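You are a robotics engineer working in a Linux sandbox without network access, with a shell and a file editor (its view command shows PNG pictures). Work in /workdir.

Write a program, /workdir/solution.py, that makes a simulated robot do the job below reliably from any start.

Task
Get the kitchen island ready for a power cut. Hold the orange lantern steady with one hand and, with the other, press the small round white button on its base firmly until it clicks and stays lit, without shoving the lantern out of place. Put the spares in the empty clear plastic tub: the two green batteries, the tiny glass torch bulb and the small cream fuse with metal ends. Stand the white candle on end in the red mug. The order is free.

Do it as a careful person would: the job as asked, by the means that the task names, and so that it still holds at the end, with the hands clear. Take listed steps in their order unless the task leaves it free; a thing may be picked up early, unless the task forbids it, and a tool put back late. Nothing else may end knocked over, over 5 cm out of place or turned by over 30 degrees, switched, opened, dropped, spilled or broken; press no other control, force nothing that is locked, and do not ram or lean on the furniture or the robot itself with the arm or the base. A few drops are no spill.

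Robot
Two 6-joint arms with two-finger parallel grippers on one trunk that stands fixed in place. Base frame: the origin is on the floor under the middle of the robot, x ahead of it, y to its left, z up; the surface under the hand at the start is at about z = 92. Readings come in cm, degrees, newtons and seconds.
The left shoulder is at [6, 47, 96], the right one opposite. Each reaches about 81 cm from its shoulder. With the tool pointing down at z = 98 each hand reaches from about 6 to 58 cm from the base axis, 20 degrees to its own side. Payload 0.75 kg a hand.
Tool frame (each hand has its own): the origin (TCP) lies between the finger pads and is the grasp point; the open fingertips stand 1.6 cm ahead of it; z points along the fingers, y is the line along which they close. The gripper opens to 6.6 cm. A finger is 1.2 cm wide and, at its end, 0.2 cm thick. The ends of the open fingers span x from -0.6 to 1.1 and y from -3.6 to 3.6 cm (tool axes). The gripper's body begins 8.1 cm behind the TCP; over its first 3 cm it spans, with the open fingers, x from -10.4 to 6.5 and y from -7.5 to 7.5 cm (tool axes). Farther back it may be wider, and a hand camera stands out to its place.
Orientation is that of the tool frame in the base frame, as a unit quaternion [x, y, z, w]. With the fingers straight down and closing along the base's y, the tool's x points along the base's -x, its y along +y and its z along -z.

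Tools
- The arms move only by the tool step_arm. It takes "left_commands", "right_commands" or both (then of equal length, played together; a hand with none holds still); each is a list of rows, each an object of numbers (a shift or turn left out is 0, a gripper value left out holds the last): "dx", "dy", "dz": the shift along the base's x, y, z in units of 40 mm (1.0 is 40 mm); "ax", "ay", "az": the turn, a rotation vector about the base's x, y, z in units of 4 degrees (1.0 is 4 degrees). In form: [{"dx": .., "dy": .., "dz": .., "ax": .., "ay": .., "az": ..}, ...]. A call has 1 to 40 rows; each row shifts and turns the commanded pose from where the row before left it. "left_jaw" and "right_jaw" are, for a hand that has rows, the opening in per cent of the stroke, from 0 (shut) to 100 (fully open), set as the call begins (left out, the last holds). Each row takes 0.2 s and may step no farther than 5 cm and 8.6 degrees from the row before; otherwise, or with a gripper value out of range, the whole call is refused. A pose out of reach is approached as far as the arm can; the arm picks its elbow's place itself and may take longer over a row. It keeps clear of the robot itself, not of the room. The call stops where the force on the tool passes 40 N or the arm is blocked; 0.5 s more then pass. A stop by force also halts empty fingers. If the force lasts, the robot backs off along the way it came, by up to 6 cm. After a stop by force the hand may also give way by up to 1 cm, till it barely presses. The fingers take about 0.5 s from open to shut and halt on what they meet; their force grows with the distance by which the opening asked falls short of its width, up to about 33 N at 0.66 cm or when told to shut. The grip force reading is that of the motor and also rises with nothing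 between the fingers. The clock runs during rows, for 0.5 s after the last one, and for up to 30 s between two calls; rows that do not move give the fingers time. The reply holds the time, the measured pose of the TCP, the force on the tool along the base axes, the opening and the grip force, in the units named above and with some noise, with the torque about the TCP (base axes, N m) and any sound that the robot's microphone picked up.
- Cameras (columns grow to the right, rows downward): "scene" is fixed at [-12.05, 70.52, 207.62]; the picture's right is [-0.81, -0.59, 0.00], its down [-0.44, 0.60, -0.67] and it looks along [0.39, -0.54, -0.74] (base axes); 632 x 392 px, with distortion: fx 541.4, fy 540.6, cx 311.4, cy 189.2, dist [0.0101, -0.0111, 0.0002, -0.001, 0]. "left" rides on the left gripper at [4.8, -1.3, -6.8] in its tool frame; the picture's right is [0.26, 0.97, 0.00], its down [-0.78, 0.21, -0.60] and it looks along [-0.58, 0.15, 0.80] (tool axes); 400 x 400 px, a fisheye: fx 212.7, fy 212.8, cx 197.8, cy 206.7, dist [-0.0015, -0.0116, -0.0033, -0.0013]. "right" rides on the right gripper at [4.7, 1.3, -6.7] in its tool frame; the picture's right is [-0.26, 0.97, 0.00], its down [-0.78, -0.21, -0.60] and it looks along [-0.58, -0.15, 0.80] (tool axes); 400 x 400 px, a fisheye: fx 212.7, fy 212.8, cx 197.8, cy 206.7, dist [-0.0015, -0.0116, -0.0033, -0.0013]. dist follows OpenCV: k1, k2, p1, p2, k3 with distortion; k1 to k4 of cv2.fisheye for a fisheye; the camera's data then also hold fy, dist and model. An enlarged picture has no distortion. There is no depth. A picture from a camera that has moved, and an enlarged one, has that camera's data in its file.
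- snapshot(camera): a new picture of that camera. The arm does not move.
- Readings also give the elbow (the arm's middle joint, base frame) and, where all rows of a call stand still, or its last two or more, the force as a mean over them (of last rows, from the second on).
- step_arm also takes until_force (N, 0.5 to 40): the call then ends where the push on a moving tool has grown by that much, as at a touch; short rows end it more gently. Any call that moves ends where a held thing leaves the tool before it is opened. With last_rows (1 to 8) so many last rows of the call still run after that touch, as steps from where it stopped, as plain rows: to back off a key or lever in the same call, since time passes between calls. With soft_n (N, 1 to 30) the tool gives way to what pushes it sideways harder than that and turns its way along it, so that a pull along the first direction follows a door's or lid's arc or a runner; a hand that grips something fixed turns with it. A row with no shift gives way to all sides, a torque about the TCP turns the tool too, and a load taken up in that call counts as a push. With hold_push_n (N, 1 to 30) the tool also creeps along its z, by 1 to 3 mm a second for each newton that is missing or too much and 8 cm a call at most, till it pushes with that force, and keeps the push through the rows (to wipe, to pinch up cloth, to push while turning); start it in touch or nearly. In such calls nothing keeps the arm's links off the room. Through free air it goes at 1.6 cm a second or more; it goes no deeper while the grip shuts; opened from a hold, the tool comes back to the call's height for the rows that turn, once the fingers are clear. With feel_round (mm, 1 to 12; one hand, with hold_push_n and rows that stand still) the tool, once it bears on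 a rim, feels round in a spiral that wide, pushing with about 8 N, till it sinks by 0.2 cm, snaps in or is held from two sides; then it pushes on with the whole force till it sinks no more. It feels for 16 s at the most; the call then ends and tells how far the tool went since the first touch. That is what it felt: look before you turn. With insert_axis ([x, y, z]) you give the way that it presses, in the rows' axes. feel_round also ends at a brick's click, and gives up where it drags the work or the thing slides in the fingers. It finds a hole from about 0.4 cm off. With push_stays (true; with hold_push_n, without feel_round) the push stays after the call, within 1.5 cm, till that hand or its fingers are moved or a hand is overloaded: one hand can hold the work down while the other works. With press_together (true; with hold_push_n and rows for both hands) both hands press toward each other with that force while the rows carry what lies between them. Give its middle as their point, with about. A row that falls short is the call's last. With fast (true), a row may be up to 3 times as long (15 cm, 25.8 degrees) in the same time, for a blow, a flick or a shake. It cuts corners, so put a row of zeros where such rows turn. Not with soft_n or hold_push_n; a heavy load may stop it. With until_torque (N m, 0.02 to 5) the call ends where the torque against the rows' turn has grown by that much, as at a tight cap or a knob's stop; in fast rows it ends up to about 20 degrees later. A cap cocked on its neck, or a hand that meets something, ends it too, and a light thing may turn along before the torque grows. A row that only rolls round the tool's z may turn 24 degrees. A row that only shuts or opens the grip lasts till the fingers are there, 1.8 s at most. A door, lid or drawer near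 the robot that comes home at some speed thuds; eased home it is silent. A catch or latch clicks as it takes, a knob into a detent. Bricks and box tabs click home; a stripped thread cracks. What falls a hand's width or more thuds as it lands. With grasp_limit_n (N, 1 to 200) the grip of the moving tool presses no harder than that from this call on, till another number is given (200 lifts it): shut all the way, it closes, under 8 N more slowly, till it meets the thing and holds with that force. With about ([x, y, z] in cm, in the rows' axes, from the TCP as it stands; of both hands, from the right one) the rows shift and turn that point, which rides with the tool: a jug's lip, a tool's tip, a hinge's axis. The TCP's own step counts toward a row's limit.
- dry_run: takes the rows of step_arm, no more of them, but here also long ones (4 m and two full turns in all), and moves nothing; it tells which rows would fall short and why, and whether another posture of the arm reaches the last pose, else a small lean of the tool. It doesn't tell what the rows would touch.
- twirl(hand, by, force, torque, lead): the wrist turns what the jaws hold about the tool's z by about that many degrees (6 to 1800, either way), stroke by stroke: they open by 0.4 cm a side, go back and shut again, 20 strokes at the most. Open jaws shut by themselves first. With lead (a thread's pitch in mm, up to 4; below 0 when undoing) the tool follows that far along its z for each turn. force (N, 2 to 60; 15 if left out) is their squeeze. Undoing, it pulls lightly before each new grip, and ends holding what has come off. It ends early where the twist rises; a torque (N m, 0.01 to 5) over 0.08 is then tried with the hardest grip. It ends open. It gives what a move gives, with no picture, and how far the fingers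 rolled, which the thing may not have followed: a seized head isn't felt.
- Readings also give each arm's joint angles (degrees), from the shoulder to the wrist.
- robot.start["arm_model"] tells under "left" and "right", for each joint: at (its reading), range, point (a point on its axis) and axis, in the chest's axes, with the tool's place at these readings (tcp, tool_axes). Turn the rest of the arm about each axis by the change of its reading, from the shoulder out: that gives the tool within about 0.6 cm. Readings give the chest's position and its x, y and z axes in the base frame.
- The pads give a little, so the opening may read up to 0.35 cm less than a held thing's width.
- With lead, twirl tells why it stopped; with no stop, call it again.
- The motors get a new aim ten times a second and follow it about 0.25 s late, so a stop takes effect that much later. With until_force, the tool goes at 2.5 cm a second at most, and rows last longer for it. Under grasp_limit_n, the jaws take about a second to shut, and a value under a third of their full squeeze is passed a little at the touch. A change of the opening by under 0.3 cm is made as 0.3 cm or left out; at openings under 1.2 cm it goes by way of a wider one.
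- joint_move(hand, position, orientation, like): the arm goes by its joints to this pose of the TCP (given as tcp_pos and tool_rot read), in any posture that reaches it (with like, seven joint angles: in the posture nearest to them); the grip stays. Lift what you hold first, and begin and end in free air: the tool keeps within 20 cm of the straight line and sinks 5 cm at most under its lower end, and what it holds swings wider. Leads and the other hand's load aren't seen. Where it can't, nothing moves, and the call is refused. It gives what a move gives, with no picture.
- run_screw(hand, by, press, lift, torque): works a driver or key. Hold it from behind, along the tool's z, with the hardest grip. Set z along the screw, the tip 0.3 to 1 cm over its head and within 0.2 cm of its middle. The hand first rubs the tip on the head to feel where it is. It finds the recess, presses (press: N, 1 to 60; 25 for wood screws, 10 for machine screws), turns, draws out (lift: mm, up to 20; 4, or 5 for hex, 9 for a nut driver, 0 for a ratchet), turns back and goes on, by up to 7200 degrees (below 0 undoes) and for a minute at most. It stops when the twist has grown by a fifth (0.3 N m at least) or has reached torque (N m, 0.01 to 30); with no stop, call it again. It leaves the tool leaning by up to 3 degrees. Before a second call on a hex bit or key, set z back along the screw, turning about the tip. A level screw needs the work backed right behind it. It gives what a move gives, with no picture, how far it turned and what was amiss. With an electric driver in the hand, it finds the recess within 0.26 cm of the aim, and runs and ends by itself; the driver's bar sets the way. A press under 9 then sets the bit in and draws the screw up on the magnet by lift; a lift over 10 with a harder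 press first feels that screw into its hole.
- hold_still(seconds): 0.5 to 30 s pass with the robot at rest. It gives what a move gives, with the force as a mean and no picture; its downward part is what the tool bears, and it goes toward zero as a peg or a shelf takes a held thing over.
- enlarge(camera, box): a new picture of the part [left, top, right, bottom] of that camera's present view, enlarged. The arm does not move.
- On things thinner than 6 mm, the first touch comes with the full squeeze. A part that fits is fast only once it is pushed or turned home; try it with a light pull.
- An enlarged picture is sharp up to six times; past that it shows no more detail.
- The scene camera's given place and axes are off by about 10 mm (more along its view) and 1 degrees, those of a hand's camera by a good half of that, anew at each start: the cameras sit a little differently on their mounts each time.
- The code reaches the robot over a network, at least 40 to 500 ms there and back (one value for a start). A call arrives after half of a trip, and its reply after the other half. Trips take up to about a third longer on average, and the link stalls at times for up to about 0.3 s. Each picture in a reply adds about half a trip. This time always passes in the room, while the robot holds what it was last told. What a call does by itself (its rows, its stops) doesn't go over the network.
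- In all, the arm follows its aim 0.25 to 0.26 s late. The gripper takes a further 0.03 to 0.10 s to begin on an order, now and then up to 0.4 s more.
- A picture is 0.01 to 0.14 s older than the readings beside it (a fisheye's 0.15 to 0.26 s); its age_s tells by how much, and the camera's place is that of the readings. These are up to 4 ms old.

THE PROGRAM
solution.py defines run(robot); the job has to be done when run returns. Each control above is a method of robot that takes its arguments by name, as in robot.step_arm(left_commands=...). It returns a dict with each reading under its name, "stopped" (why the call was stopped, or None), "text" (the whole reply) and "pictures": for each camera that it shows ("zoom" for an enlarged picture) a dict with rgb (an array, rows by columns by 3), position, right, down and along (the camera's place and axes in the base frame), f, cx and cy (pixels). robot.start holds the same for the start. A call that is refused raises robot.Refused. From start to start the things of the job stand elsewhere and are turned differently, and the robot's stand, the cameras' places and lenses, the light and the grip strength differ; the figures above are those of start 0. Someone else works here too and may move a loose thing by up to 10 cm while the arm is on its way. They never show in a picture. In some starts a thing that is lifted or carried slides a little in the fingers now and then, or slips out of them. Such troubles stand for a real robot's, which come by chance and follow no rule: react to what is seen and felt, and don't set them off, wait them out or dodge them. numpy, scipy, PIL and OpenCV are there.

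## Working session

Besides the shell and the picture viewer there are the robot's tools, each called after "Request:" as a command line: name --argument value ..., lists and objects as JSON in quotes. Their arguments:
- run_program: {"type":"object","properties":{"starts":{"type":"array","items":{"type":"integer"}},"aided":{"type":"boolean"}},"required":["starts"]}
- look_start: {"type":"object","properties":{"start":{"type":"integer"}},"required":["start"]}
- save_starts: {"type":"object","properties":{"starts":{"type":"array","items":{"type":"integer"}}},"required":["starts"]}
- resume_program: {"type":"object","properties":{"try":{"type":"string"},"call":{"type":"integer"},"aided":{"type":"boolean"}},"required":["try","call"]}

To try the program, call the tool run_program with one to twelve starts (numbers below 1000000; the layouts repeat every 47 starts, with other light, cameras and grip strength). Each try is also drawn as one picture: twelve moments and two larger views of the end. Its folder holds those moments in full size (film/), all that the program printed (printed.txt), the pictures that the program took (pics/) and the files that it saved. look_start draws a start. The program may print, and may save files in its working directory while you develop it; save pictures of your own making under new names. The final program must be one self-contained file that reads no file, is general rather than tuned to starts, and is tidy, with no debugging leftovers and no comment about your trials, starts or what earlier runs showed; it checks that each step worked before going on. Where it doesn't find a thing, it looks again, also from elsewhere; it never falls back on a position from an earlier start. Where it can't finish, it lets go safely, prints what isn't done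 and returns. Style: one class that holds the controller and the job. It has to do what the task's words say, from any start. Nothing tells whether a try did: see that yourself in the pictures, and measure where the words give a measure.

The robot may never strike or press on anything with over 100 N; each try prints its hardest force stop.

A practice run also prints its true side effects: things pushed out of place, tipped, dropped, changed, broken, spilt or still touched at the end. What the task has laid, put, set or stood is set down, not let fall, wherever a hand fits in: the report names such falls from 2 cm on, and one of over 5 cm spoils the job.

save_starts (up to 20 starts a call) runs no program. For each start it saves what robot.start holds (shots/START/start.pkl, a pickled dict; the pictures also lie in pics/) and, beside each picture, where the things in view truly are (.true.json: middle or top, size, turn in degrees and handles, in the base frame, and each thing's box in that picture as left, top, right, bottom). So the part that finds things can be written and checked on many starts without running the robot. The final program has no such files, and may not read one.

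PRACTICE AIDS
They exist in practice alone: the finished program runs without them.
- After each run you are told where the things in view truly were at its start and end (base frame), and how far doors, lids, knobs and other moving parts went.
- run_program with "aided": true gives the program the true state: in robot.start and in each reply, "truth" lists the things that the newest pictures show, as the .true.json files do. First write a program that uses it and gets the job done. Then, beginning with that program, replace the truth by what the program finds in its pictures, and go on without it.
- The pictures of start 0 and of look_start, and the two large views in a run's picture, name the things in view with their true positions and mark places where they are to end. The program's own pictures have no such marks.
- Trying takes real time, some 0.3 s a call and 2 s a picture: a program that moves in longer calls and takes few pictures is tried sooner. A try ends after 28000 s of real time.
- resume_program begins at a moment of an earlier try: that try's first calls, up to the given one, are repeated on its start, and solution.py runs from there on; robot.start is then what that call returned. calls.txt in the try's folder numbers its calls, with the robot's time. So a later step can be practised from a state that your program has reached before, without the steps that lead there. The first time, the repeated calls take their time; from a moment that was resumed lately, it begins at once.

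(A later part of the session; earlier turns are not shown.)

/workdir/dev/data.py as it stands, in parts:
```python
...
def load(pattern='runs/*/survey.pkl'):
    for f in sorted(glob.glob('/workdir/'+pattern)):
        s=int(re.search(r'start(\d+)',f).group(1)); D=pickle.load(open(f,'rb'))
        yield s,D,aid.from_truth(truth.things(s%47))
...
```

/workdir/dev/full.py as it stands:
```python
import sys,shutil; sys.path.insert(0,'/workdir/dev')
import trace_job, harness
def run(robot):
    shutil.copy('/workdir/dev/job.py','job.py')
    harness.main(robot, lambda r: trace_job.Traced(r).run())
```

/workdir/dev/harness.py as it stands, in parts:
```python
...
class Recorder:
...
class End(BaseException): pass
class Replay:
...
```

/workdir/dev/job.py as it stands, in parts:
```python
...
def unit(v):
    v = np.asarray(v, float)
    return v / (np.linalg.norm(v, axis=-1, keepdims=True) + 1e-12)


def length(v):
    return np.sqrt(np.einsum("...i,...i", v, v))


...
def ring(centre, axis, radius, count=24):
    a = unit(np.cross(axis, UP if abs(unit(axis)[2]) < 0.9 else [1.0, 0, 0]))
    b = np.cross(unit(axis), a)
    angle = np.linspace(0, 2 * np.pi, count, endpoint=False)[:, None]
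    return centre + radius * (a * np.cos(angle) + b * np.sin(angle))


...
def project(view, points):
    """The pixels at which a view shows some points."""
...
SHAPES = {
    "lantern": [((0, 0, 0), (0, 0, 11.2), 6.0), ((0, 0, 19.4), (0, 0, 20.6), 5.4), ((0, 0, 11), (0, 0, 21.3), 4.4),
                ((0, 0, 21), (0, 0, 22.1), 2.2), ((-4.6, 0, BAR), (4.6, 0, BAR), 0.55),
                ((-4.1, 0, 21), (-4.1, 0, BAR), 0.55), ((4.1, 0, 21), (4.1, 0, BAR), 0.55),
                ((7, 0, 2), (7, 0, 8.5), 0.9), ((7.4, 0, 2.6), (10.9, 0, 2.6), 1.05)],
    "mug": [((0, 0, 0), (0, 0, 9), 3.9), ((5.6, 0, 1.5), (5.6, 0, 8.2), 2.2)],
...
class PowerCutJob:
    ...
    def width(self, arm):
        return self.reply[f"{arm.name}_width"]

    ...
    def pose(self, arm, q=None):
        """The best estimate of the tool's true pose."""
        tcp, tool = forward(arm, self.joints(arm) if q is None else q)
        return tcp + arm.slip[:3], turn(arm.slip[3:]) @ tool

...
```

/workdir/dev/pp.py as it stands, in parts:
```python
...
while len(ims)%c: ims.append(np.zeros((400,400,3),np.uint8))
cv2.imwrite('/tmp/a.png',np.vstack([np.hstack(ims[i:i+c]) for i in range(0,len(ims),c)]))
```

View /tmp/b.png

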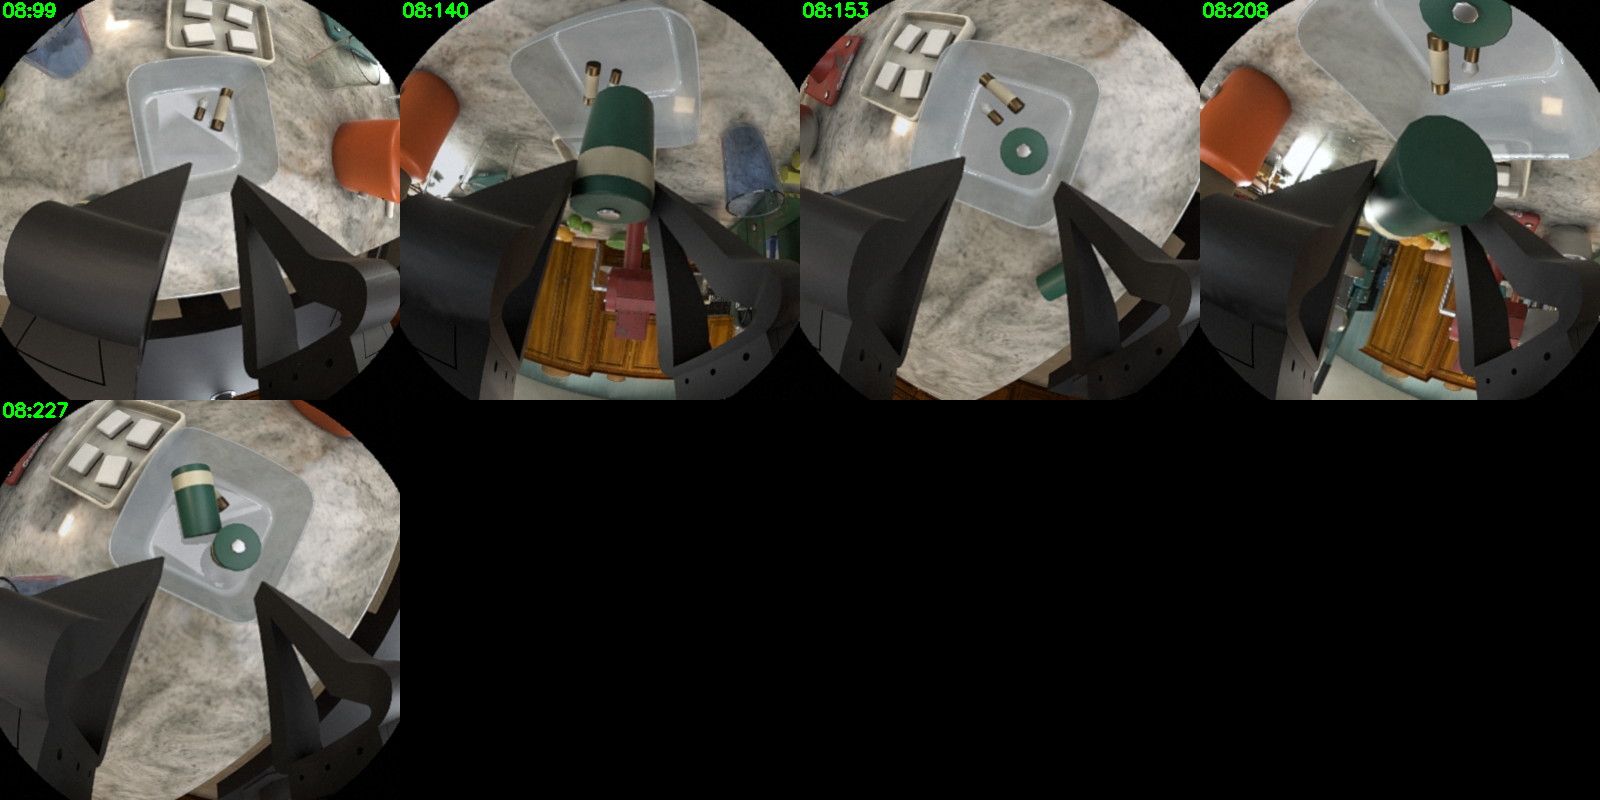

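View /workdir/runs/033_start1001/film.png

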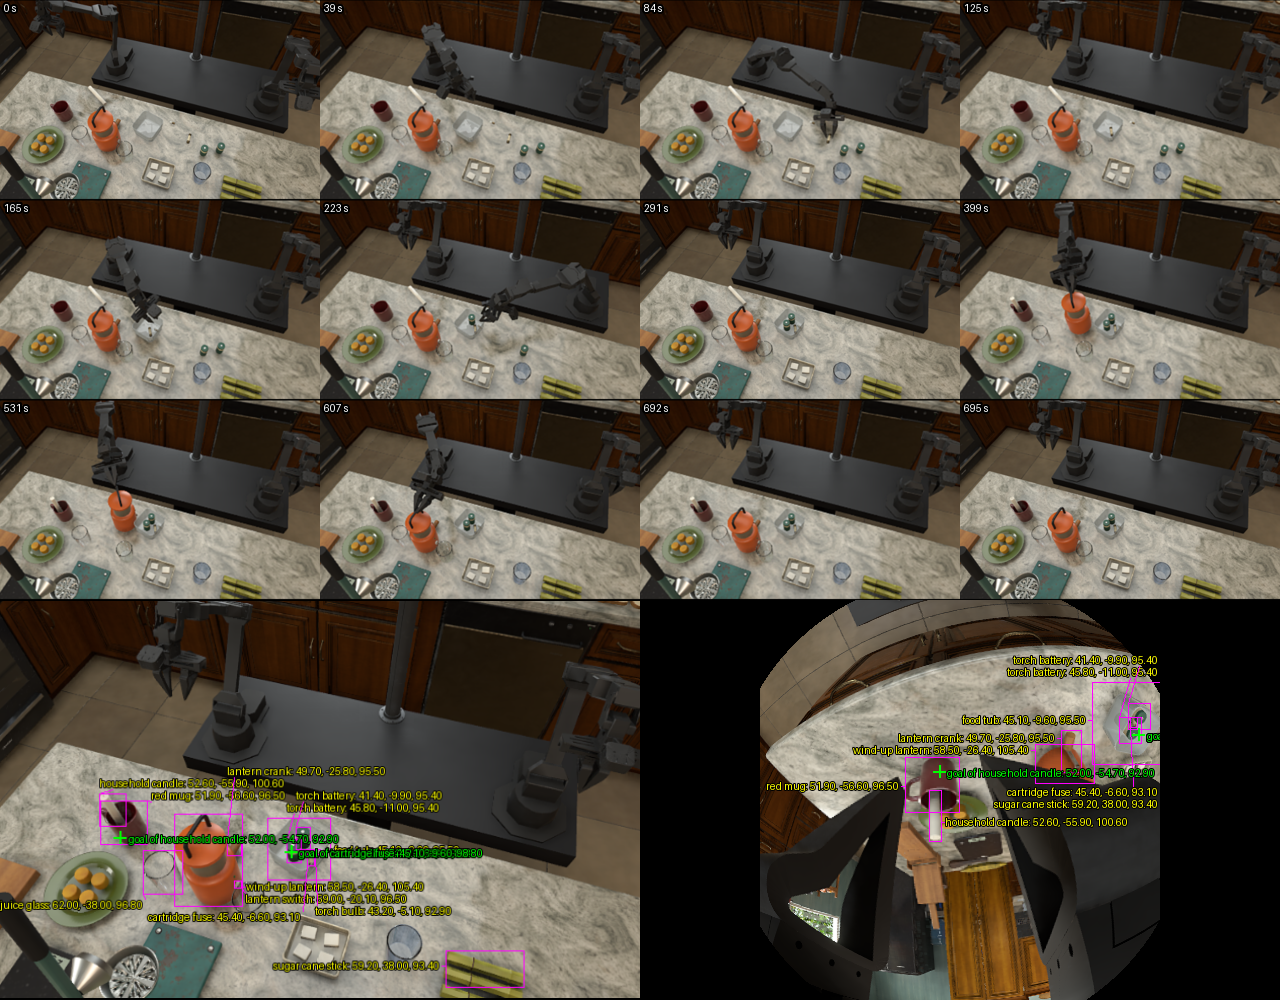

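```bash
cd /workdir && cat dev/aid.py | head -30; cat > dev/held.py <<'EOF'
"""Replays a run with its own job.py; keeps the hand pictures taken with a load, the planned grasp and the truth."""
import sys,pickle,importlib.util,io,contextlib,os,copy
sys.path.insert(0,'/workdir/dev')
run=os.path.abspath(sys.argv[1]); spec=importlib.util.spec_from_file_location('job',run+'/job.py'); job=importlib.util.module_from_spec(spec); sys.modules['job']=job; spec.loader.exec_module(job)
import harness, numpy as np
from types import SimpleNamespace
os.chdir('/tmp'); cases=[]
def bare(v): return v and SimpleNamespace(**{k:({} if k=='cues' else x) for k,x in vars(v).items() if k!='arm'})
import trace_job
class R(trace_job.Traced):
    def snap(s,arm):
        v=super().snap(arm)
        if arm.held and arm.held.thing.kind!='lantern':
            cases.append(dict(n=len(s.robot.log)-1,kind=arm.held.thing.kind,view=bare(v),pose=s.pose(arm),lens=arm.lens+arm.lens_error,lens_axes=arm.lens_axes,
              opening=arm.opening,width=s.width(arm),tcp=arm.held.grasp.tcp,tool=arm.held.grasp.tool,raw=copy.deepcopy(s.raw),reg=v.points is not None,arm=arm.name))
        return v
    def light_lantern(s): raise harness.End('lantern')
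rec=harness.Recorder(harness.Replay(run))
with contextlib.redirect_stdout(io.StringIO()):
    try: R(rec).run(); e='done'
    except harness.End as x: e=x
print(run[-14:],e,len(cases),'cases'); pickle.dump(cases,open(run+'/held.pkl','wb'))
EOF
time python3 dev/held.py runs/032_start34; ls -d runs/02[89]* runs/03[02]* | wc -l
```

```text
from job import *
KINDS={'wind-up lantern':'lantern','torch battery':'battery','food tub':'tub','torch bulb':'bulb','cartridge fuse':'fuse','household candle':'candle','red mug':'mug'}
def from_truth(T):
    out=[]
    for t in T:
        k=KINDS.get(t['name'])
        if not k: continue
        c=np.array(t['centre'],float); yaw=t['yaw']
        if k=='mug': c=c-heading(yaw)*1.95
        if k in('bulb','fuse','candle'): yaw+=90
        if k=='candle' and t.get('tilt',0)>90: yaw+=180
        if k=='bulb': yaw+=180
        th=make_thing(k,at_height(c,0),wrap(yaw)); th.z=c[2]; th.tilt=t.get('tilt'); out.append(th)
    return out
ns/032_start34 lantern 5 cases
41
real	0m53.693s
user	0m47.472s
sys	0m1.783s
```

```bash
cd /workdir && export OMP_NUM_THREADS=1 OPENBLAS_NUM_THREADS=1; ls -d runs/02[789]* runs/03[02]* | grep -v 032_start34 | xargs -P2 -n1 python3 dev/held.py 2>&1 | tail -60
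```

```text
Still running in the background as job /tmp/bash_jobs.1000/57129d7af382 (pid 12345).
```

```bash
cd /workdir && awk '{print $2,$3}' /tmp/bash_jobs.1000/57129d7af382/stdout | sort | uniq -c; cat > dev/heldshow.py <<'EOF'
import sys,glob,pickle; sys.path.insert(0,'/workdir/dev')
from job import *
np.set_printoptions(suppress=True,linewidth=200,precision=1)
C=[]
for f in sorted(glob.glob('/workdir/runs/*/held.pkl')):
    for c in pickle.load(open(f,'rb')): c['run']=f.split('/')[-2]; C.append(c)
pickle.dump(C,open('/tmp/held.pkl','wb'))
kind=sys.argv[1]; tiles=[]
for c in C:
    if not c['kind'].endswith(kind): continue
    p,R=c['pose']; F=R@c['tool'].T; o=p-F@c['tcp']; a,b,r=SHAPES[c['kind']][0]; a,b=o+F@a,o+F@b
    T=[t for t in c['raw'] if kind in t['name']]
    if T:
        t=min(T,key=lambda t:length(np.array(t['centre'])-(a+b)/2)); d=(np.array(t['centre'])-(a+b)/2)@R
        s=f"{c['run']} {c['n']} {c['kind'][:5]} off {d} tilt {t.get('tilt')} planned {np.degrees(np.arccos(unit(b-a)[2])):.0f} w {c['width']} reg {c['reg']}"
        if length(d)>float(sys.argv[2]): print(s)
    v=c['view']; im=np.ascontiguousarray(v.rgb[...,::-1]).copy()
    for e in (a,b): cv2.polylines(im,[project(v,ring(e,b-a,r)).astype(np.int32)],True,(255,0,255),1)
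    im=cv2.resize(im[:260,70:330],(200,200),interpolation=cv2.INTER_AREA); cv2.putText(im,c['run'][1:3]+'_'+c['run'][9:],(2,195),0,0.5,(0,255,0),1); tiles.append(im)
tiles=tiles[:56]
while len(tiles)%8: tiles.append(tiles[0]*0)
cv2.imwrite('/tmp/a.png',np.vstack([np.hstack(tiles[i:i+8]) for i in range(0,len(tiles),8)]))
EOF
python3 dev/heldshow.py candle 0
```

```text
      1 done 0
      1 lantern 15
     39 lantern 5
      6 lantern 6
      5 lantern 7
027_start189 177 candl off [-0.4  0.1  0.1] tilt 88 planned 2 w 1.98 reg True
027_start190 172 candl off [-0.4  0.2 -0.5] tilt 89 planned 1 w 1.95 reg False
027_start191 194 candl off [-0.1  0.1  0.4] tilt 90 planned 1 w 1.94 reg False
027_start192 197 candl off [ 0.1 -0.3  0.3] tilt 89 planned 1 w 1.94 reg False
027_start193 165 candl off [ 0.1  0.5 -0. ] tilt 90 planned 1 w 1.98 reg False
027_start194 192 candl off [ 0.  -0.4 -0.4] tilt 89 planned 1 w 1.96 reg True
027_start195 177 candl off [ 0.3 -0.2  0.3] tilt 90 planned 0 w 1.96 reg False
027_start196 179 candl off [ 0.2 -0.7  0.5] tilt 89 planned 0 w 1.96 reg False
027_start196 184 candl off [-0.5 -1.   0.2] tilt 17 planned 83 w 1.96 reg True
027_start196 187 candl off [-0.4  0.8  1. ] tilt 91 planned 1 w 1.96 reg False
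027_start196 197 candl off [-0.5  0.7  0.7] tilt 88 planned 0 w 1.96 reg False
027_start196 207 candl off [-0.4  0.6  0.6] tilt 87 planned 0 w 1.96 reg False
027_start196 217 candl off [ 0.   0.8 -0.5] tilt 4 planned 89 w 1.96 reg True
027_start196 247 candl off [-0.5  0.6  0.9] tilt 90 planned 1 w 1.96 reg False
027_start196 257 candl off [-0.5  0.5  0.8] tilt 89 planned 0 w 1.96 reg False
027_start196 268 candl off [ 0.   0.8 -0.3] tilt 1 planned 89 w 1.96 reg True
027_start197 179 candl off [-0.2 -0.1 -0.3] tilt 89 planned 1 w 1.96 reg True
027_start200 167 candl off [ 0.  -0.3 -0.6] tilt 90 planned 0 w 1.96 reg False
027_start202 204 candl off [-0.  -0.1  0. ] tilt 89 planned 1 w 1.95 reg False
028_start188 194 candl off [ 0.3 -0.5 -1. ] tilt 90 planned 1 w 1.97 reg True
028_start196 172 candl off [ 0.4 -0.7  0.5] tilt 89 planned 1 w 1.96 reg False
028_start196 177 candl off [-0.7 -1.   0.1] tilt 37 planned 53 w 1.96 reg True
028_start196 180 candl off [ 0.1 -0.9  0.5] tilt 90 planned 0 w 1.96 reg False
028_start197 158 candl off [-0.4 -0.4 -0.3] tilt 89 planned 1 w 1.96 reg True
028_start198 165 candl off [0.  1.1 0.1] tilt 91 planned 1 w 1.95 reg True
028_start199 172 candl off [ 0.1  0.2 -0.4] tilt 90 planned 1 w 1.95 reg False
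028_start201 186 candl off [-0.3 -0.1  0.6] tilt 97 planned 1 w 1.95 reg False
028_start202 167 candl off [0.  0.  0.1] tilt 90 planned 1 w 1.95 reg False
028_start203 157 candl off [0.1 0.4 0.1] tilt 89 planned 1 w 1.98 reg False
028_start204 192 candl off [ 0.5  0.  -0.4] tilt 90 planned 2 w 1.95 reg False
028_start205 160 candl off [ 0.2  0.1 -0. ] tilt 89 planned 1 w 1.95 reg True
028_start206 161 candl off [ 0.3 -1.  -0.2] tilt 88 planned 1 w 1.96 reg True
028_start207 160 candl off [ 0.2  0.4 -0.8] tilt 89 planned 0 w 1.96 reg False
029_start208 183 candl off [-0.1  0.   0.2] tilt 90 planned 1 w 1.98 reg False
029_start209 155 candl off [ 0.1  0.3 -0.3] tilt 89 planned 1 w 1.97 reg False
029_start210 176 candl off [-0.6 -0.1 -0.6] tilt 89 planned 1 w 1.97 reg False
029_start211 181 candl off [-0.  -0.2  0.1] tilt 88 planned 2 w 1.94 reg True
029_start212 193 candl off [-0.3 -1.5  0.3] tilt 89 planned 1 w 1.97 reg False
029_start213 210 candl off [ 0.3 -0.1 -0. ] tilt 89 planned 1 w 1.95 reg False
029_start214 220 candl off [-0.7 -0.5  0.3] tilt 88 planned 1 w 1.97 reg False
029_start215 175 candl off [ 0.   0.3 -0.6] tilt 90 planned 0 w 1.96 reg False
029_start216 194 candl off [-0.3 -0.1 -0.6] tilt 89 planned 1 w 1.98 reg True
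029_start217 158 candl off [-0.4  0.   0.6] tilt 89 planned 1 w 1.96 reg False
029_start218 174 candl off [-0.1  0.2  0.2] tilt 89 planned 1 w 1.96 reg True
029_start219 163 candl off [-0.  -1.1  0.2] tilt 89 planned 1 w 1.95 reg False
030_start220 173 candl off [-0.   0.3 -0.5] tilt 89 planned 0 w 1.96 reg False
030_start221 162 candl off [ 0.   0.3 -0.4] tilt 90 planned 1 w 1.95 reg False
030_start235 191 candl off [ 0.3  0.3 -0.2] tilt 90 planned 1 w 1.98 reg False
030_start236 194 candl off [ 0.3 -0.  -0.1] tilt 89 planned 1 w 1.96 reg True
030_start237 173 candl off [-0.3 -0.1 -0.1] tilt 88 planned 1 w 1.94 reg False
030_start238 195 candl off [ 0.3 -0.1  0.2] tilt 91 planned 1 w 1.94 reg False
030_start239 163 candl off [-0.2  0.6  0.5] tilt 91 planned 1 w 1.97 reg False
030_start240 169 candl off [-0.5 -0.2  0.2] tilt 92 planned 1 w 1.97 reg True
030_start241 179 candl off [ 0.1 -0.1 -0. ] tilt 89 planned 1 w 1.94 reg True
030_start242 194 candl off [-0.   0.4 -0.4] tilt 90 planned 1 w 1.96 reg False
030_start243 166 candl off [ 0.2 -0.4  0.3] tilt 90 planned 0 w 1.95 reg False
030_start244 156 candl off [-0.1 -0.8 -0.3] tilt 89 planned 2 w 1.96 reg True
032_start34 182 candl off [ 0.1  0.4 -0.3] tilt 90 planned 0 w 1.94 reg False
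032_start35 166 candl off [ 0.  -0.3  0.2] tilt 89 planned 1 w 1.95 reg False
032_start38 157 candl off [ 0.   0.3 -0.4] tilt 91 planned 1 w 1.95 reg True
032_start39 176 candl off [-0.1  0.2  0.2] tilt 91 planned 0 w 1.98 reg False
032_start40 190 candl off [ 0.2 -0.4  0.1] tilt 89 planned 1 w 1.96 reg True
```

View /tmp/a.png

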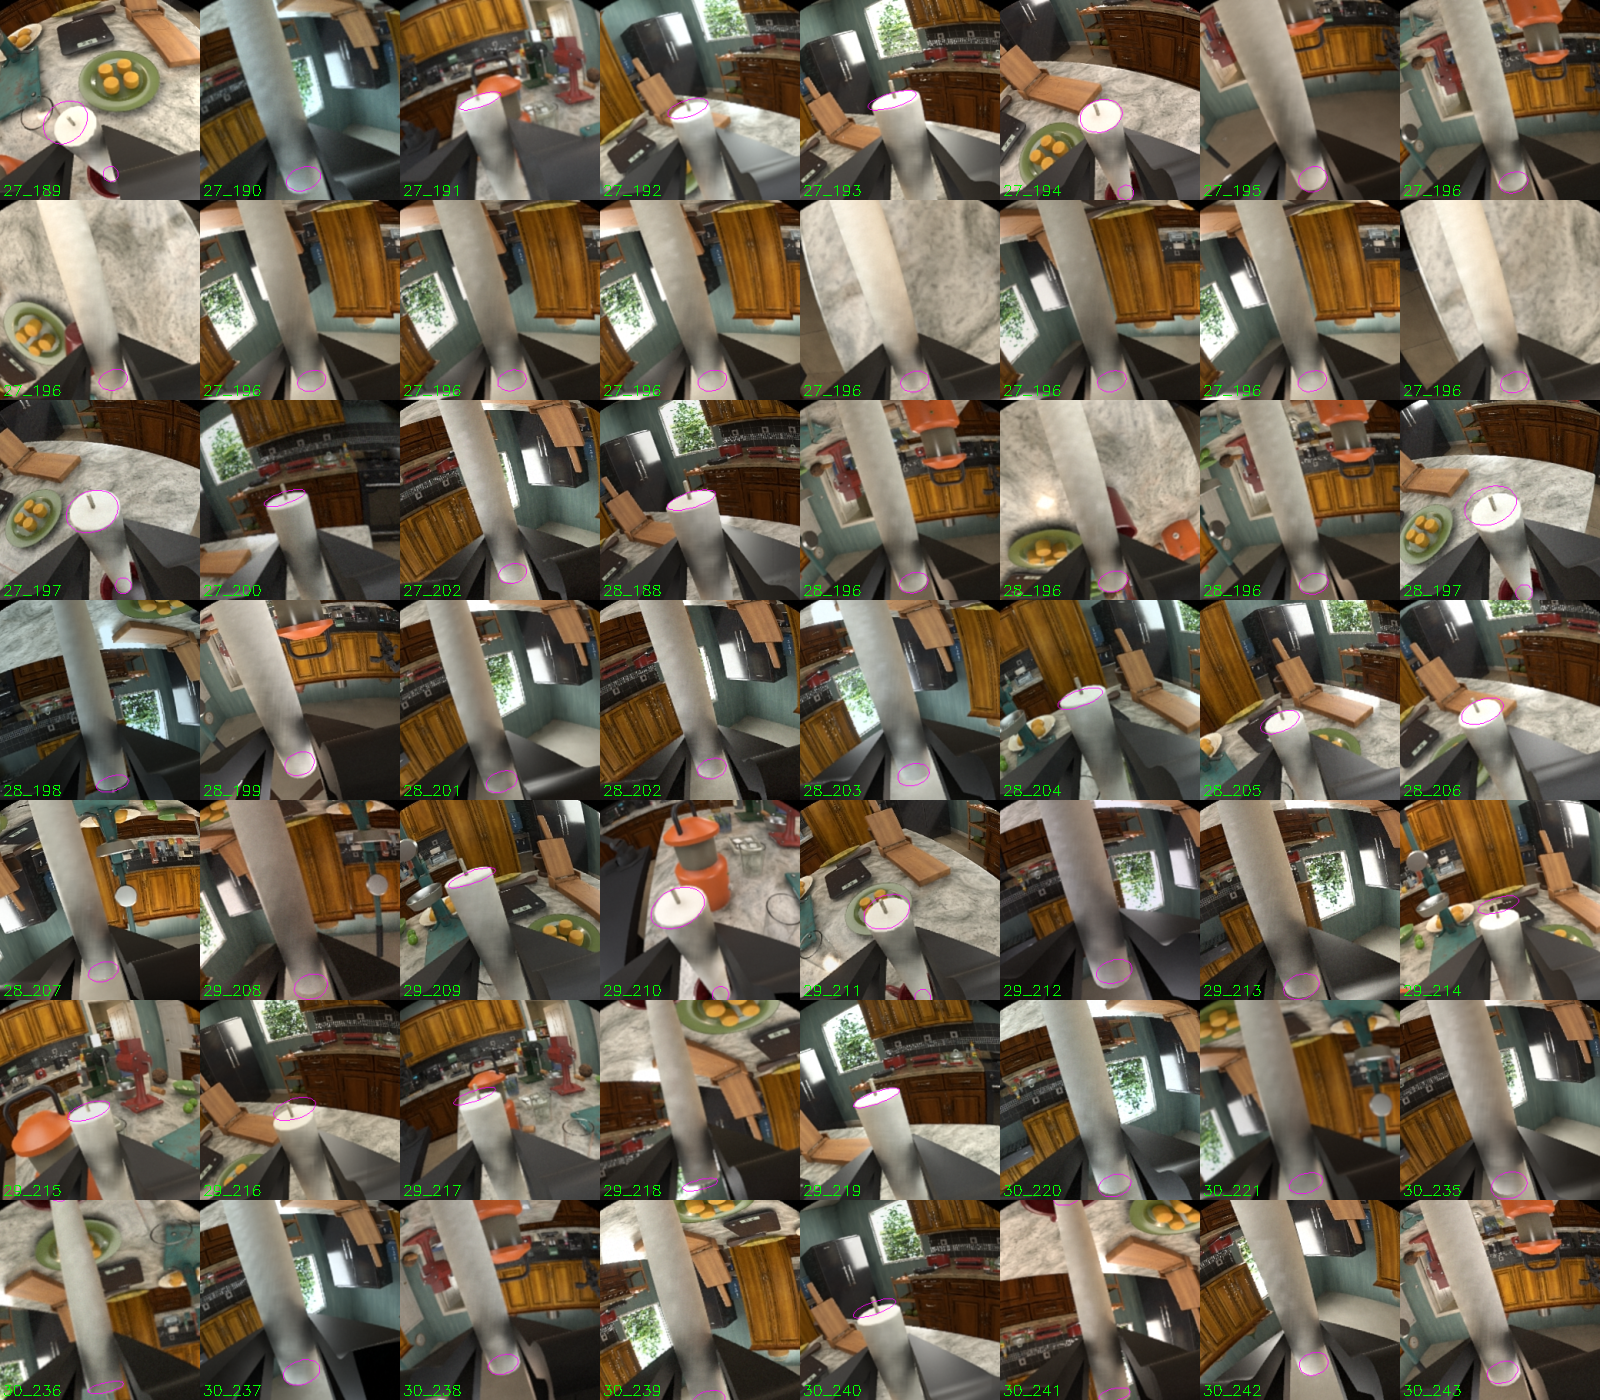

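```bash
cd /workdir && python3 dev/heldshow.py battery 1.2; cat > solution.py <<'EOF'
import pickle
def run(robot):
    r = robot.snapshot(camera="right"); s = robot.snapshot(camera="scene")
    print({k: v for k, v in robot.start.items() if k.startswith("right_")})
    print([t for t in r.get("truth", []) + s.get("truth", []) if "candle" in t["name"]])
EOF
```

```text
027_start192 95 batte off [0.5 0.4 1.8] tilt 1 planned 1 w 3.23 reg True
027_start192 109 batte off [0.7 0.4 1.7] tilt 0 planned 1 w 3.23 reg True
028_start188 112 batte off [ 0.9 -0.9 -0.4] tilt 0 planned 0 w 3.28 reg True
028_start188 144 batte off [ 0.9 -1.  -0.4] tilt 1 planned 0 w 3.26 reg True
029_start217 122 batte off [ 0.7  0.6 -0.8] tilt 1 planned 0 w 3.28 reg False
030_start235 102 batte off [-0.8 -1.  -0.5] tilt 1 planned 1 w 3.27 reg True
030_start235 133 batte off [ 1.   0.8 -0.2] tilt 1 planned 1 w 3.27 reg True
030_start243 129 batte off [ 1.3  0.3 -0.7] tilt 1 planned 1 w 2.95 reg True
```

Request:
resume_program --try "033_start11011" --call 185 --aided true

```text
start 11011: the program ran to its end; ended at 350 s after 2 calls; force stops 0; side effects: candle is still touched; picture: runs/034_start11011/film.png
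truly, at the start (base frame, cm): wind-up lantern middle [49.5, -10.9, 105.4], turned -70.0 degrees; lantern switch middle [43.5, -13.0, 96.5], slid to -0.0 (shut 0.0, open 0.4); torch battery middle [37.6, 32.5, 95.0], turned -79.0 degrees; food tub middle [51.7, 20.5, 95.5], turned -87.0 degrees; torch battery middle [42.8, 38.4, 95.0], turned -156.0 degrees; torch bulb middle [34.9, 4.7, 92.6], turned 41.0 degrees; cartridge fuse middle [33.2, 24.8, 92.7], turned 88.0 degrees; household candle middle [33.9, -15.1, 93.0], turned -14.0 degrees; red mug middle [41.0, -34.0, 96.5], turned -57.0 degrees; island gadget cupboard right drawer middle [46.8, -51.7, 76.8], slid to 0.0 (shut 0.0, open 30.0); fried plantain piece middle [67.6, -38.4, 93.9], turned 90.0 degrees; juice glass middle [63.0, 5.0, 96.8], turned 90.0 degrees
truly, at the end (base frame, cm): wind-up lantern middle [49.5, -10.9, 105.4], turned -70.0 degrees; lantern switch middle [43.5, -13.0, 96.5], slid to -0.0 (shut 0.0, open 0.4); torch battery middle [50.8, 19.0, 95.4], turned -149.0 degrees; food tub middle [51.7, 20.4, 95.5], turned -87.0 degrees; torch battery middle [54.1, 22.0, 95.4], turned 146.0 degrees; torch bulb middle [54.9, 18.4, 93.0], turned 33.0 degrees; cartridge fuse middle [49.6, 16.5, 93.1], turned -101.0 degrees; household candle middle [33.5, -14.8, 100.1], turned -14.0 degrees; red mug middle [41.0, -34.0, 96.5], turned -57.0 degrees; lantern crank middle [52.5, -19.3, 95.5], turned to 0.0 degrees (shut 0.0, open 360.0); island gadget cupboard left drawer middle [46.8, -10.4, 76.8], slid to 0.0 (shut 0.0, open 30.0); juice glass middle [62.0, -18.0, 96.8], turned 90.0 degrees; juice glass middle [63.0, 5.0, 96.8], turned 90.0 degrees; fried plantain piece middle [67.6, -33.6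, 93.9], turned 90.0 degrees; coconut piece middle [63.7, 19.3, 93.1], turned 96.0 degrees; juice glass middle [62.0, 40.0, 96.8], turned 90.0 degrees
truly, parts that move: lantern switch slides from 0 (shut) to 4 (open) mm: -0 at the start, -0 to -0 on the way, -0 at the end; island gadget cupboard right drawer slides from 0 (shut) to 300 (open) mm: 0 at the start, 0 to 0 on the way, 0 at the end; island gadget cupboard left drawer slides from 0 (shut) to 300 (open) mm: 0 at the start, 0 to 0 on the way, 0 at the end; island bowl cupboard right drawer slides from 0 (shut) to 300 (open) mm: 0 at the start, 0 to 0 on the way, 0 at the end; lantern crank turns from 0 (shut) to 360 (open) degrees: 0 at the start, 0 to 0 on the way, 0 at the end
{'right_tcp_pos': [35.16, -9.9, 100.77], 'right_tool_rot': [-0.595, 0.801, -0.071, -0.008], 'right_ft_force': [2.2, 0.7, -9.0], 'right_ft_torque': [0.31, -0.3, 0.06], 'right_width': 1.95, 'right_finger_force': 33.0, 'right_joint angles': [55.0, 25.6, 0.0, 64.3, -7.4, 93.7, -18.5], 'right_elbow': [16.5, -32.0, 120.48]}
[{'name': 'household candle', 'centre': [33.5, -14.8, 100.1], 'size': [2.1, 16.0, 2.1], 'yaw': -14.0, 'tilt': 0, 'foot_top_z': [99.1, 101.2]}, {'name': 'household candle', 'centre': [33.5, -14.8, 100.1], 'size': [2.1, 16.0, 2.1], 'yaw': -14.0, 'tilt': 0, 'foot_top_z': [99.1, 101.2]}]
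```

```bash
cd /workdir && cp dev/final_v1.py solution.py; ls runs | tail -3; ls runs/034*/pics | tail
```

```text
033_start8008
033_start9009
034_start11011
219_right.json
219_right.png
220_scene.json
220_scene.png
```

```bash
cd /workdir && cp dev/full.py solution.py
```

```text
(no output)
```

Request:
run_program --starts '[11011,1001,8008]' --aided true

```text
start 11011: the program ran to its end; ended at 458 s after 244 calls; force stops 0; side effects: none; picture: runs/035_start11011/film.png
truly, at the start (base frame, cm): wind-up lantern middle [49.5, -10.9, 105.4], turned -70.0 degrees; lantern switch middle [43.5, -13.0, 96.5], slid to -0.0 (shut 0.0, open 0.4); torch battery middle [37.6, 32.5, 95.0], turned -79.0 degrees; food tub middle [51.7, 20.5, 95.5], turned -87.0 degrees; torch battery middle [42.8, 38.4, 95.0], turned -156.0 degrees; torch bulb middle [34.9, 4.7, 92.6], turned 41.0 degrees; cartridge fuse middle [33.2, 24.8, 92.7], turned 88.0 degrees; household candle middle [33.9, -15.1, 93.0], turned -14.0 degrees; red mug middle [41.0, -34.0, 96.5], turned -57.0 degrees; island gadget cupboard right drawer middle [46.8, -51.7, 76.8], slid to 0.0 (shut 0.0, open 30.0); fried plantain piece middle [67.6, -38.4, 93.9], turned 90.0 degrees; juice glass middle [63.0, 5.0, 96.8], turned 90.0 degrees
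truly, at the end (base frame, cm): wind-up lantern middle [49.5, -11.1, 105.4], turned -68.0 degrees; lantern switch middle [43.6, -13.5, 96.5], slid to -0.0 (shut 0.0, open 0.4); torch battery middle [52.0, 18.6, 95.4], turned 124.0 degrees; food tub middle [51.7, 20.4, 95.5], turned -87.0 degrees; torch battery middle [50.8, 22.4, 95.4], turned -141.0 degrees; torch bulb middle [54.1, 23.0, 93.0], turned 13.0 degrees; cartridge fuse middle [54.5, 17.9, 93.1], turned 145.0 degrees; household candle middle [40.2, -32.6, 100.6], turned -140.0 degrees; red mug middle [41.0, -34.0, 96.5], turned -57.0 degrees; juice glass middle [62.0, 40.0, 96.8], turned 90.0 degrees
truly, parts that move: lantern switch slides from 0 (shut) to 4 (open) mm: -0 at the start, -0 to 4 on the way, -0 at the end; island gadget cupboard right drawer slides from 0 (shut) to 300 (open) mm: 0 at the start, 0 to 0 on the way, 0 at the end; lantern crank turns from 0 (shut) to 360 (open) degrees: 0 at the start, 0 to 0 on the way, 0 at the end; island gadget cupboard left drawer slides from 0 (shut) to 300 (open) mm: 0 at the start, 0 to 0 on the way, 0 at the end; island bowl cupboard right drawer slides from 0 (shut) to 300 (open) mm: 0 at the start, 0 to 0 on the way, 0 at the end

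start 1001: the program ran to its end; ended at 611 s after 322 calls; force stops 1, the hardest at 40 N; side effects: none; picture: runs/035_start1001/film.png
truly, at the start (base frame, cm): wind-up lantern middle [58.0, -26.7, 105.4], turned 176.0 degrees; lantern switch middle [58.5, -20.4, 96.5], slid to -0.0 (shut 0.0, open 0.4); torch battery middle [49.9, 19.1, 95.0], turned 27.0 degrees; food tub middle [46.5, -9.9, 95.5], turned -105.0 degrees; torch battery middle [46.4, 26.1, 95.0], turned -146.0 degrees; torch bulb middle [38.8, 0.4, 92.6], turned 2.0 degrees; cartridge fuse middle [44.9, 10.8, 92.7], turned -89.0 degrees; household candle middle [35.1, -44.7, 93.0], turned 150.0 degrees; red mug middle [51.9, -56.6, 96.5], turned -94.0 degrees; sugar cane stick middle [59.2, 38.0, 93.4], turned -176.0 degrees; sugar cane stick middle [62.8, 38.0, 93.4], turned -4.0 degrees; juice glass middle [65.0, 60.0, 96.8], turned 90.0 degrees
truly, at the end (base frame, cm): wind-up lantern middle [58.1, -26.6, 105.4], turned 179.0 degrees; lantern switch middle [58.3, -20.2, 96.5], slid to -0.0 (shut 0.0, open 0.4); torch battery middle [42.0, -6.9, 95.4], turned -22.0 degrees; food tub middle [45.2, -8.8, 95.5], turned -96.0 degrees; torch battery middle [41.6, -11.7, 95.4], turned 157.0 degrees; torch bulb middle [47.8, -6.0, 92.9], turned 141.0 degrees; cartridge fuse middle [44.6, -10.5, 93.1], turned 56.0 degrees; household candle middle [51.8, -55.0, 100.6], turned -141.0 degrees; red mug middle [51.9, -56.6, 96.5], turned -94.0 degrees; lantern crank middle [49.2, -26.3, 95.5], turned to -0.0 degrees (shut 0.0, open 360.0); sugar cane stick middle [59.2, 38.0, 93.4], turned -176.0 degrees; juice glass middle [62.0, -38.0, 96.8], turned 90.0 degrees
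truly, parts that move: lantern switch slides from 0 (shut) to 4 (open) mm: -0 at the start, -0 to 4 on the way, -0 at the end; lantern crank turns from 0 (shut) to 360 (open) degrees: 0 at the start, 0 to 0 on the way, -0 at the end; island bowl cupboard left drawer slides from 0 (shut) to 300 (open) mm: 0 at the start, 0 to 0 on the way, 0 at the end; cane mill crank turns from 0 (shut) to 360 (open) degrees: -0 at the start, -0 to -0 on the way, -0 at the end; island bowl cupboard right drawer slides from 0 (shut) to 300 (open) mm: 0 at the start, 0 to 0 on the way, 0 at the end; citrus press lever turns from 0 (shut) to 80 (open) degrees: -0 at the start, -0 to -0 on the way, -0 at the end

start 8008: the program ran to its end; ended at 413 s after 242 calls; force stops 0; side effects: none; picture: runs/035_start8008/film.png
truly, at the start (base frame, cm): wind-up lantern middle [55.2, -17.1, 105.4], turned -110.0 degrees; lantern switch middle [49.2, -14.9, 96.5], slid to -0.0 (shut 0.0, open 0.4); torch battery middle [43.8, 28.9, 95.0], turned 62.0 degrees; food tub middle [56.5, 10.2, 95.5], turned -80.0 degrees; torch battery middle [48.6, 21.5, 95.0], turned -150.0 degrees; torch bulb middle [37.6, -7.4, 92.6], turned 53.0 degrees; cartridge fuse middle [37.1, 20.6, 92.7], turned -131.0 degrees; household candle middle [50.9, -32.8, 93.1], turned -75.0 degrees; red mug middle [52.8, -46.4, 96.5], turned 40.0 degrees; sugar cane stick middle [64.2, 43.0, 93.4], turned -176.0 degrees; sugar cane stick middle [67.8, 43.0, 93.4], turned -4.0 degrees; juice glass middle [67.0, -33.0, 96.8], turned 90.0 degrees
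truly, at the end (base frame, cm): wind-up lantern middle [55.3, -17.1, 105.4], turned -110.0 degrees; lantern switch middle [49.4, -14.9, 96.5], slid to -0.0 (shut 0.0, open 0.4); torch battery middle [58.7, 11.3, 95.4], turned -5.0 degrees; food tub middle [56.7, 9.6, 95.5], turned -81.0 degrees; torch battery middle [60.6, 7.0, 95.4], turned 141.0 degrees; torch bulb middle [56.1, 5.7, 93.0], turned 103.0 degrees; cartridge fuse middle [56.4, 8.5, 93.1], turned 75.0 degrees; household candle middle [51.3, -47.9, 100.6], turned 15.0 degrees; red mug middle [52.8, -46.4, 96.5], turned 40.0 degrees; lantern crank middle [52.3, -25.4, 95.5], turned to 0.0 degrees (shut 0.0, open 360.0)
truly, parts that move: lantern switch slides from 0 (shut) to 4 (open) mm: -0 at the start, -0 to 4 on the way, -0 at the end; lantern crank turns from 0 (shut) to 360 (open) degrees: 0.1 at the start, 0 to 0.1 on the way, 0 at the end; island bowl cupboard left drawer slides from 0 (shut) to 300 (open) mm: 0 at the start, 0 to 0 on the way, 0 at the end; cane mill crank turns from 0 (shut) to 360 (open) degrees: -0 at the start, -0 to -0 on the way, -0 at the end; island bowl cupboard right drawer slides from 0 (shut) to 300 (open) mm: 0 at the start, 0 to 0 on the way, 0 at the end; island gadget cupboard left drawer slides from 0 (shut) to 300 (open) mm: 0 at the start, 0 to 0 on the way, 0 at the end; island gadget cupboard right drawer slides from 0 (shut) to 300 (open) mm: 0 at the start, 0 to 0 on the way, 0 at the end; citrus press lever turns from 0 (shut) to 80 (open) degrees: -0 at the start, -0 to -0 on the way, -0 at the end
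```

```bash
cd /workdir && cp dev/final_v1.py solution.py; sed -n '/deliver candle/,/light_lantern/p' runs/035_start11011/log.txt | cut -c1-200; grep -n "SETBACK\|STOPPED" runs/035*/log.txt | cut -c1-220
```

```text
 156    301s deliver candle mug
 156    301s  check_delivery mug
 156    301s  pick candle .
 156    301s   find_wick candle
 158    306s    confirm candle(34.0,-14.6,0.0,-104) -> candle(33.9,-14.6,0.0,-104) 0.64 reg err(0.0,0.5,-180) z1.0 t0
 161    310s    confirm candle(33.9,-14.6,0.0,-104) -> candle(34.0,-14.6,0.0,-104) 0.73 reg err(0.1,0.5,-180) z1.0 t0
 162    310s    confirm candle(34.0,-14.6,0.0,-104) -> candle(34.0,-14.7,0.0,-104) 0.67 reg err(0.1,0.4,-180) z1.0 t0
      wick 0.033
      wick 0.545
 162    310s   plan left 0 grasps -> mug None
 162    310s   plan right 919 grasps -> mug 5.2 at [ 40.99 -32.83   8.6 ] z [ 0.62 -0.77 -0.15] roll -0.05
 162    310s   take right candle *
 163    315s    jaw right 3.6 -> 3.59 F 0.0 tip [33.93 -5.41  6.71] z [ 0.13 -0.12 -0.99] q [ 60.  32.  55. -10.  95. -99.]
 165    318s    confirm candle(34.0,-14.7,0.0,76) -> candle(33.9,-14.7,0.0,76) 0.76 reg err(0.0,0.4,-0) z1.0 t0
 167    321s    confirm candle(33.9,-14.7,0.0,76) -> candle(33.9,-14.7,0.0,76) 0.74 reg err(0.0,0.4,-0) z1.0 t0
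 169    324s    jaw right 0 -> 1.95 F 33.3 tip [35.23 -9.78  0.27] z [ 0.02 -0.16 -0.99] q [ 55.  31.  70.  -6.  86. -20.]
 171    328s  put right mug
 171    328s   plan right 1 grasps -> mug 5.2 at [ 41.   -32.82   8.6 ] z [ 0.63 -0.76 -0.15] roll -0.05
 171    328s   route 6 legs
 174    338s   confirm mug(40.3,-32.1,0.0,-57) -> mug(40.4,-32.3,0.0,-56) 0.56 reg err(0.4,0.1,1) z4.5 t0
 181    348s   lowered [-0.02  0.05  0.18] width 1.95
 181    348s   release right 6.6
 182    350s    jaw right 6.6 -> 6.58 F 0.1 tip [ 40.86 -32.77  13.1 ] z [ 0.63 -0.76 -0.15] q [ 55.  11. 110. -75.  99. 123.]
 185    355s  check_delivery mug
 189    365s   confirm mug(40.4,-32.3,0.0,-56) -> mug(40.3,-32.2,0.0,-57) 0.72 reg err(0.4,0.2,0) z4.5 t0
 189    365s   detect standing candle ('standing candle(40.5,-32.2,0.0,0)', 0.54, 'err(0.3,0.4,50) z8.6 t90')
 189    365s   shows_inside standing candle(40.5,-32.2,0.0,0) True err(0.3,0.4,50) z8.6 t90
 189    365s recover
 191    367s light_lantern
runs/035_start1001/log.txt:152:   STOPPED 201 stopped in row 8 (right hand): the force on the tool passed its limit at 40 N (the readings are from after the stop); the commanded pose is now the measured one
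runs/035_start1001/log.txt:153: 201    376s SETBACK the right arm was stopped: stopped in row 8 (right hand): the force on the tool passed its limit at 40 N (the readings are from after the stop); the commanded pose is n
runs/035_start11011/log.txt:92: 120    239s SETBACK the battery does not show where it was
```

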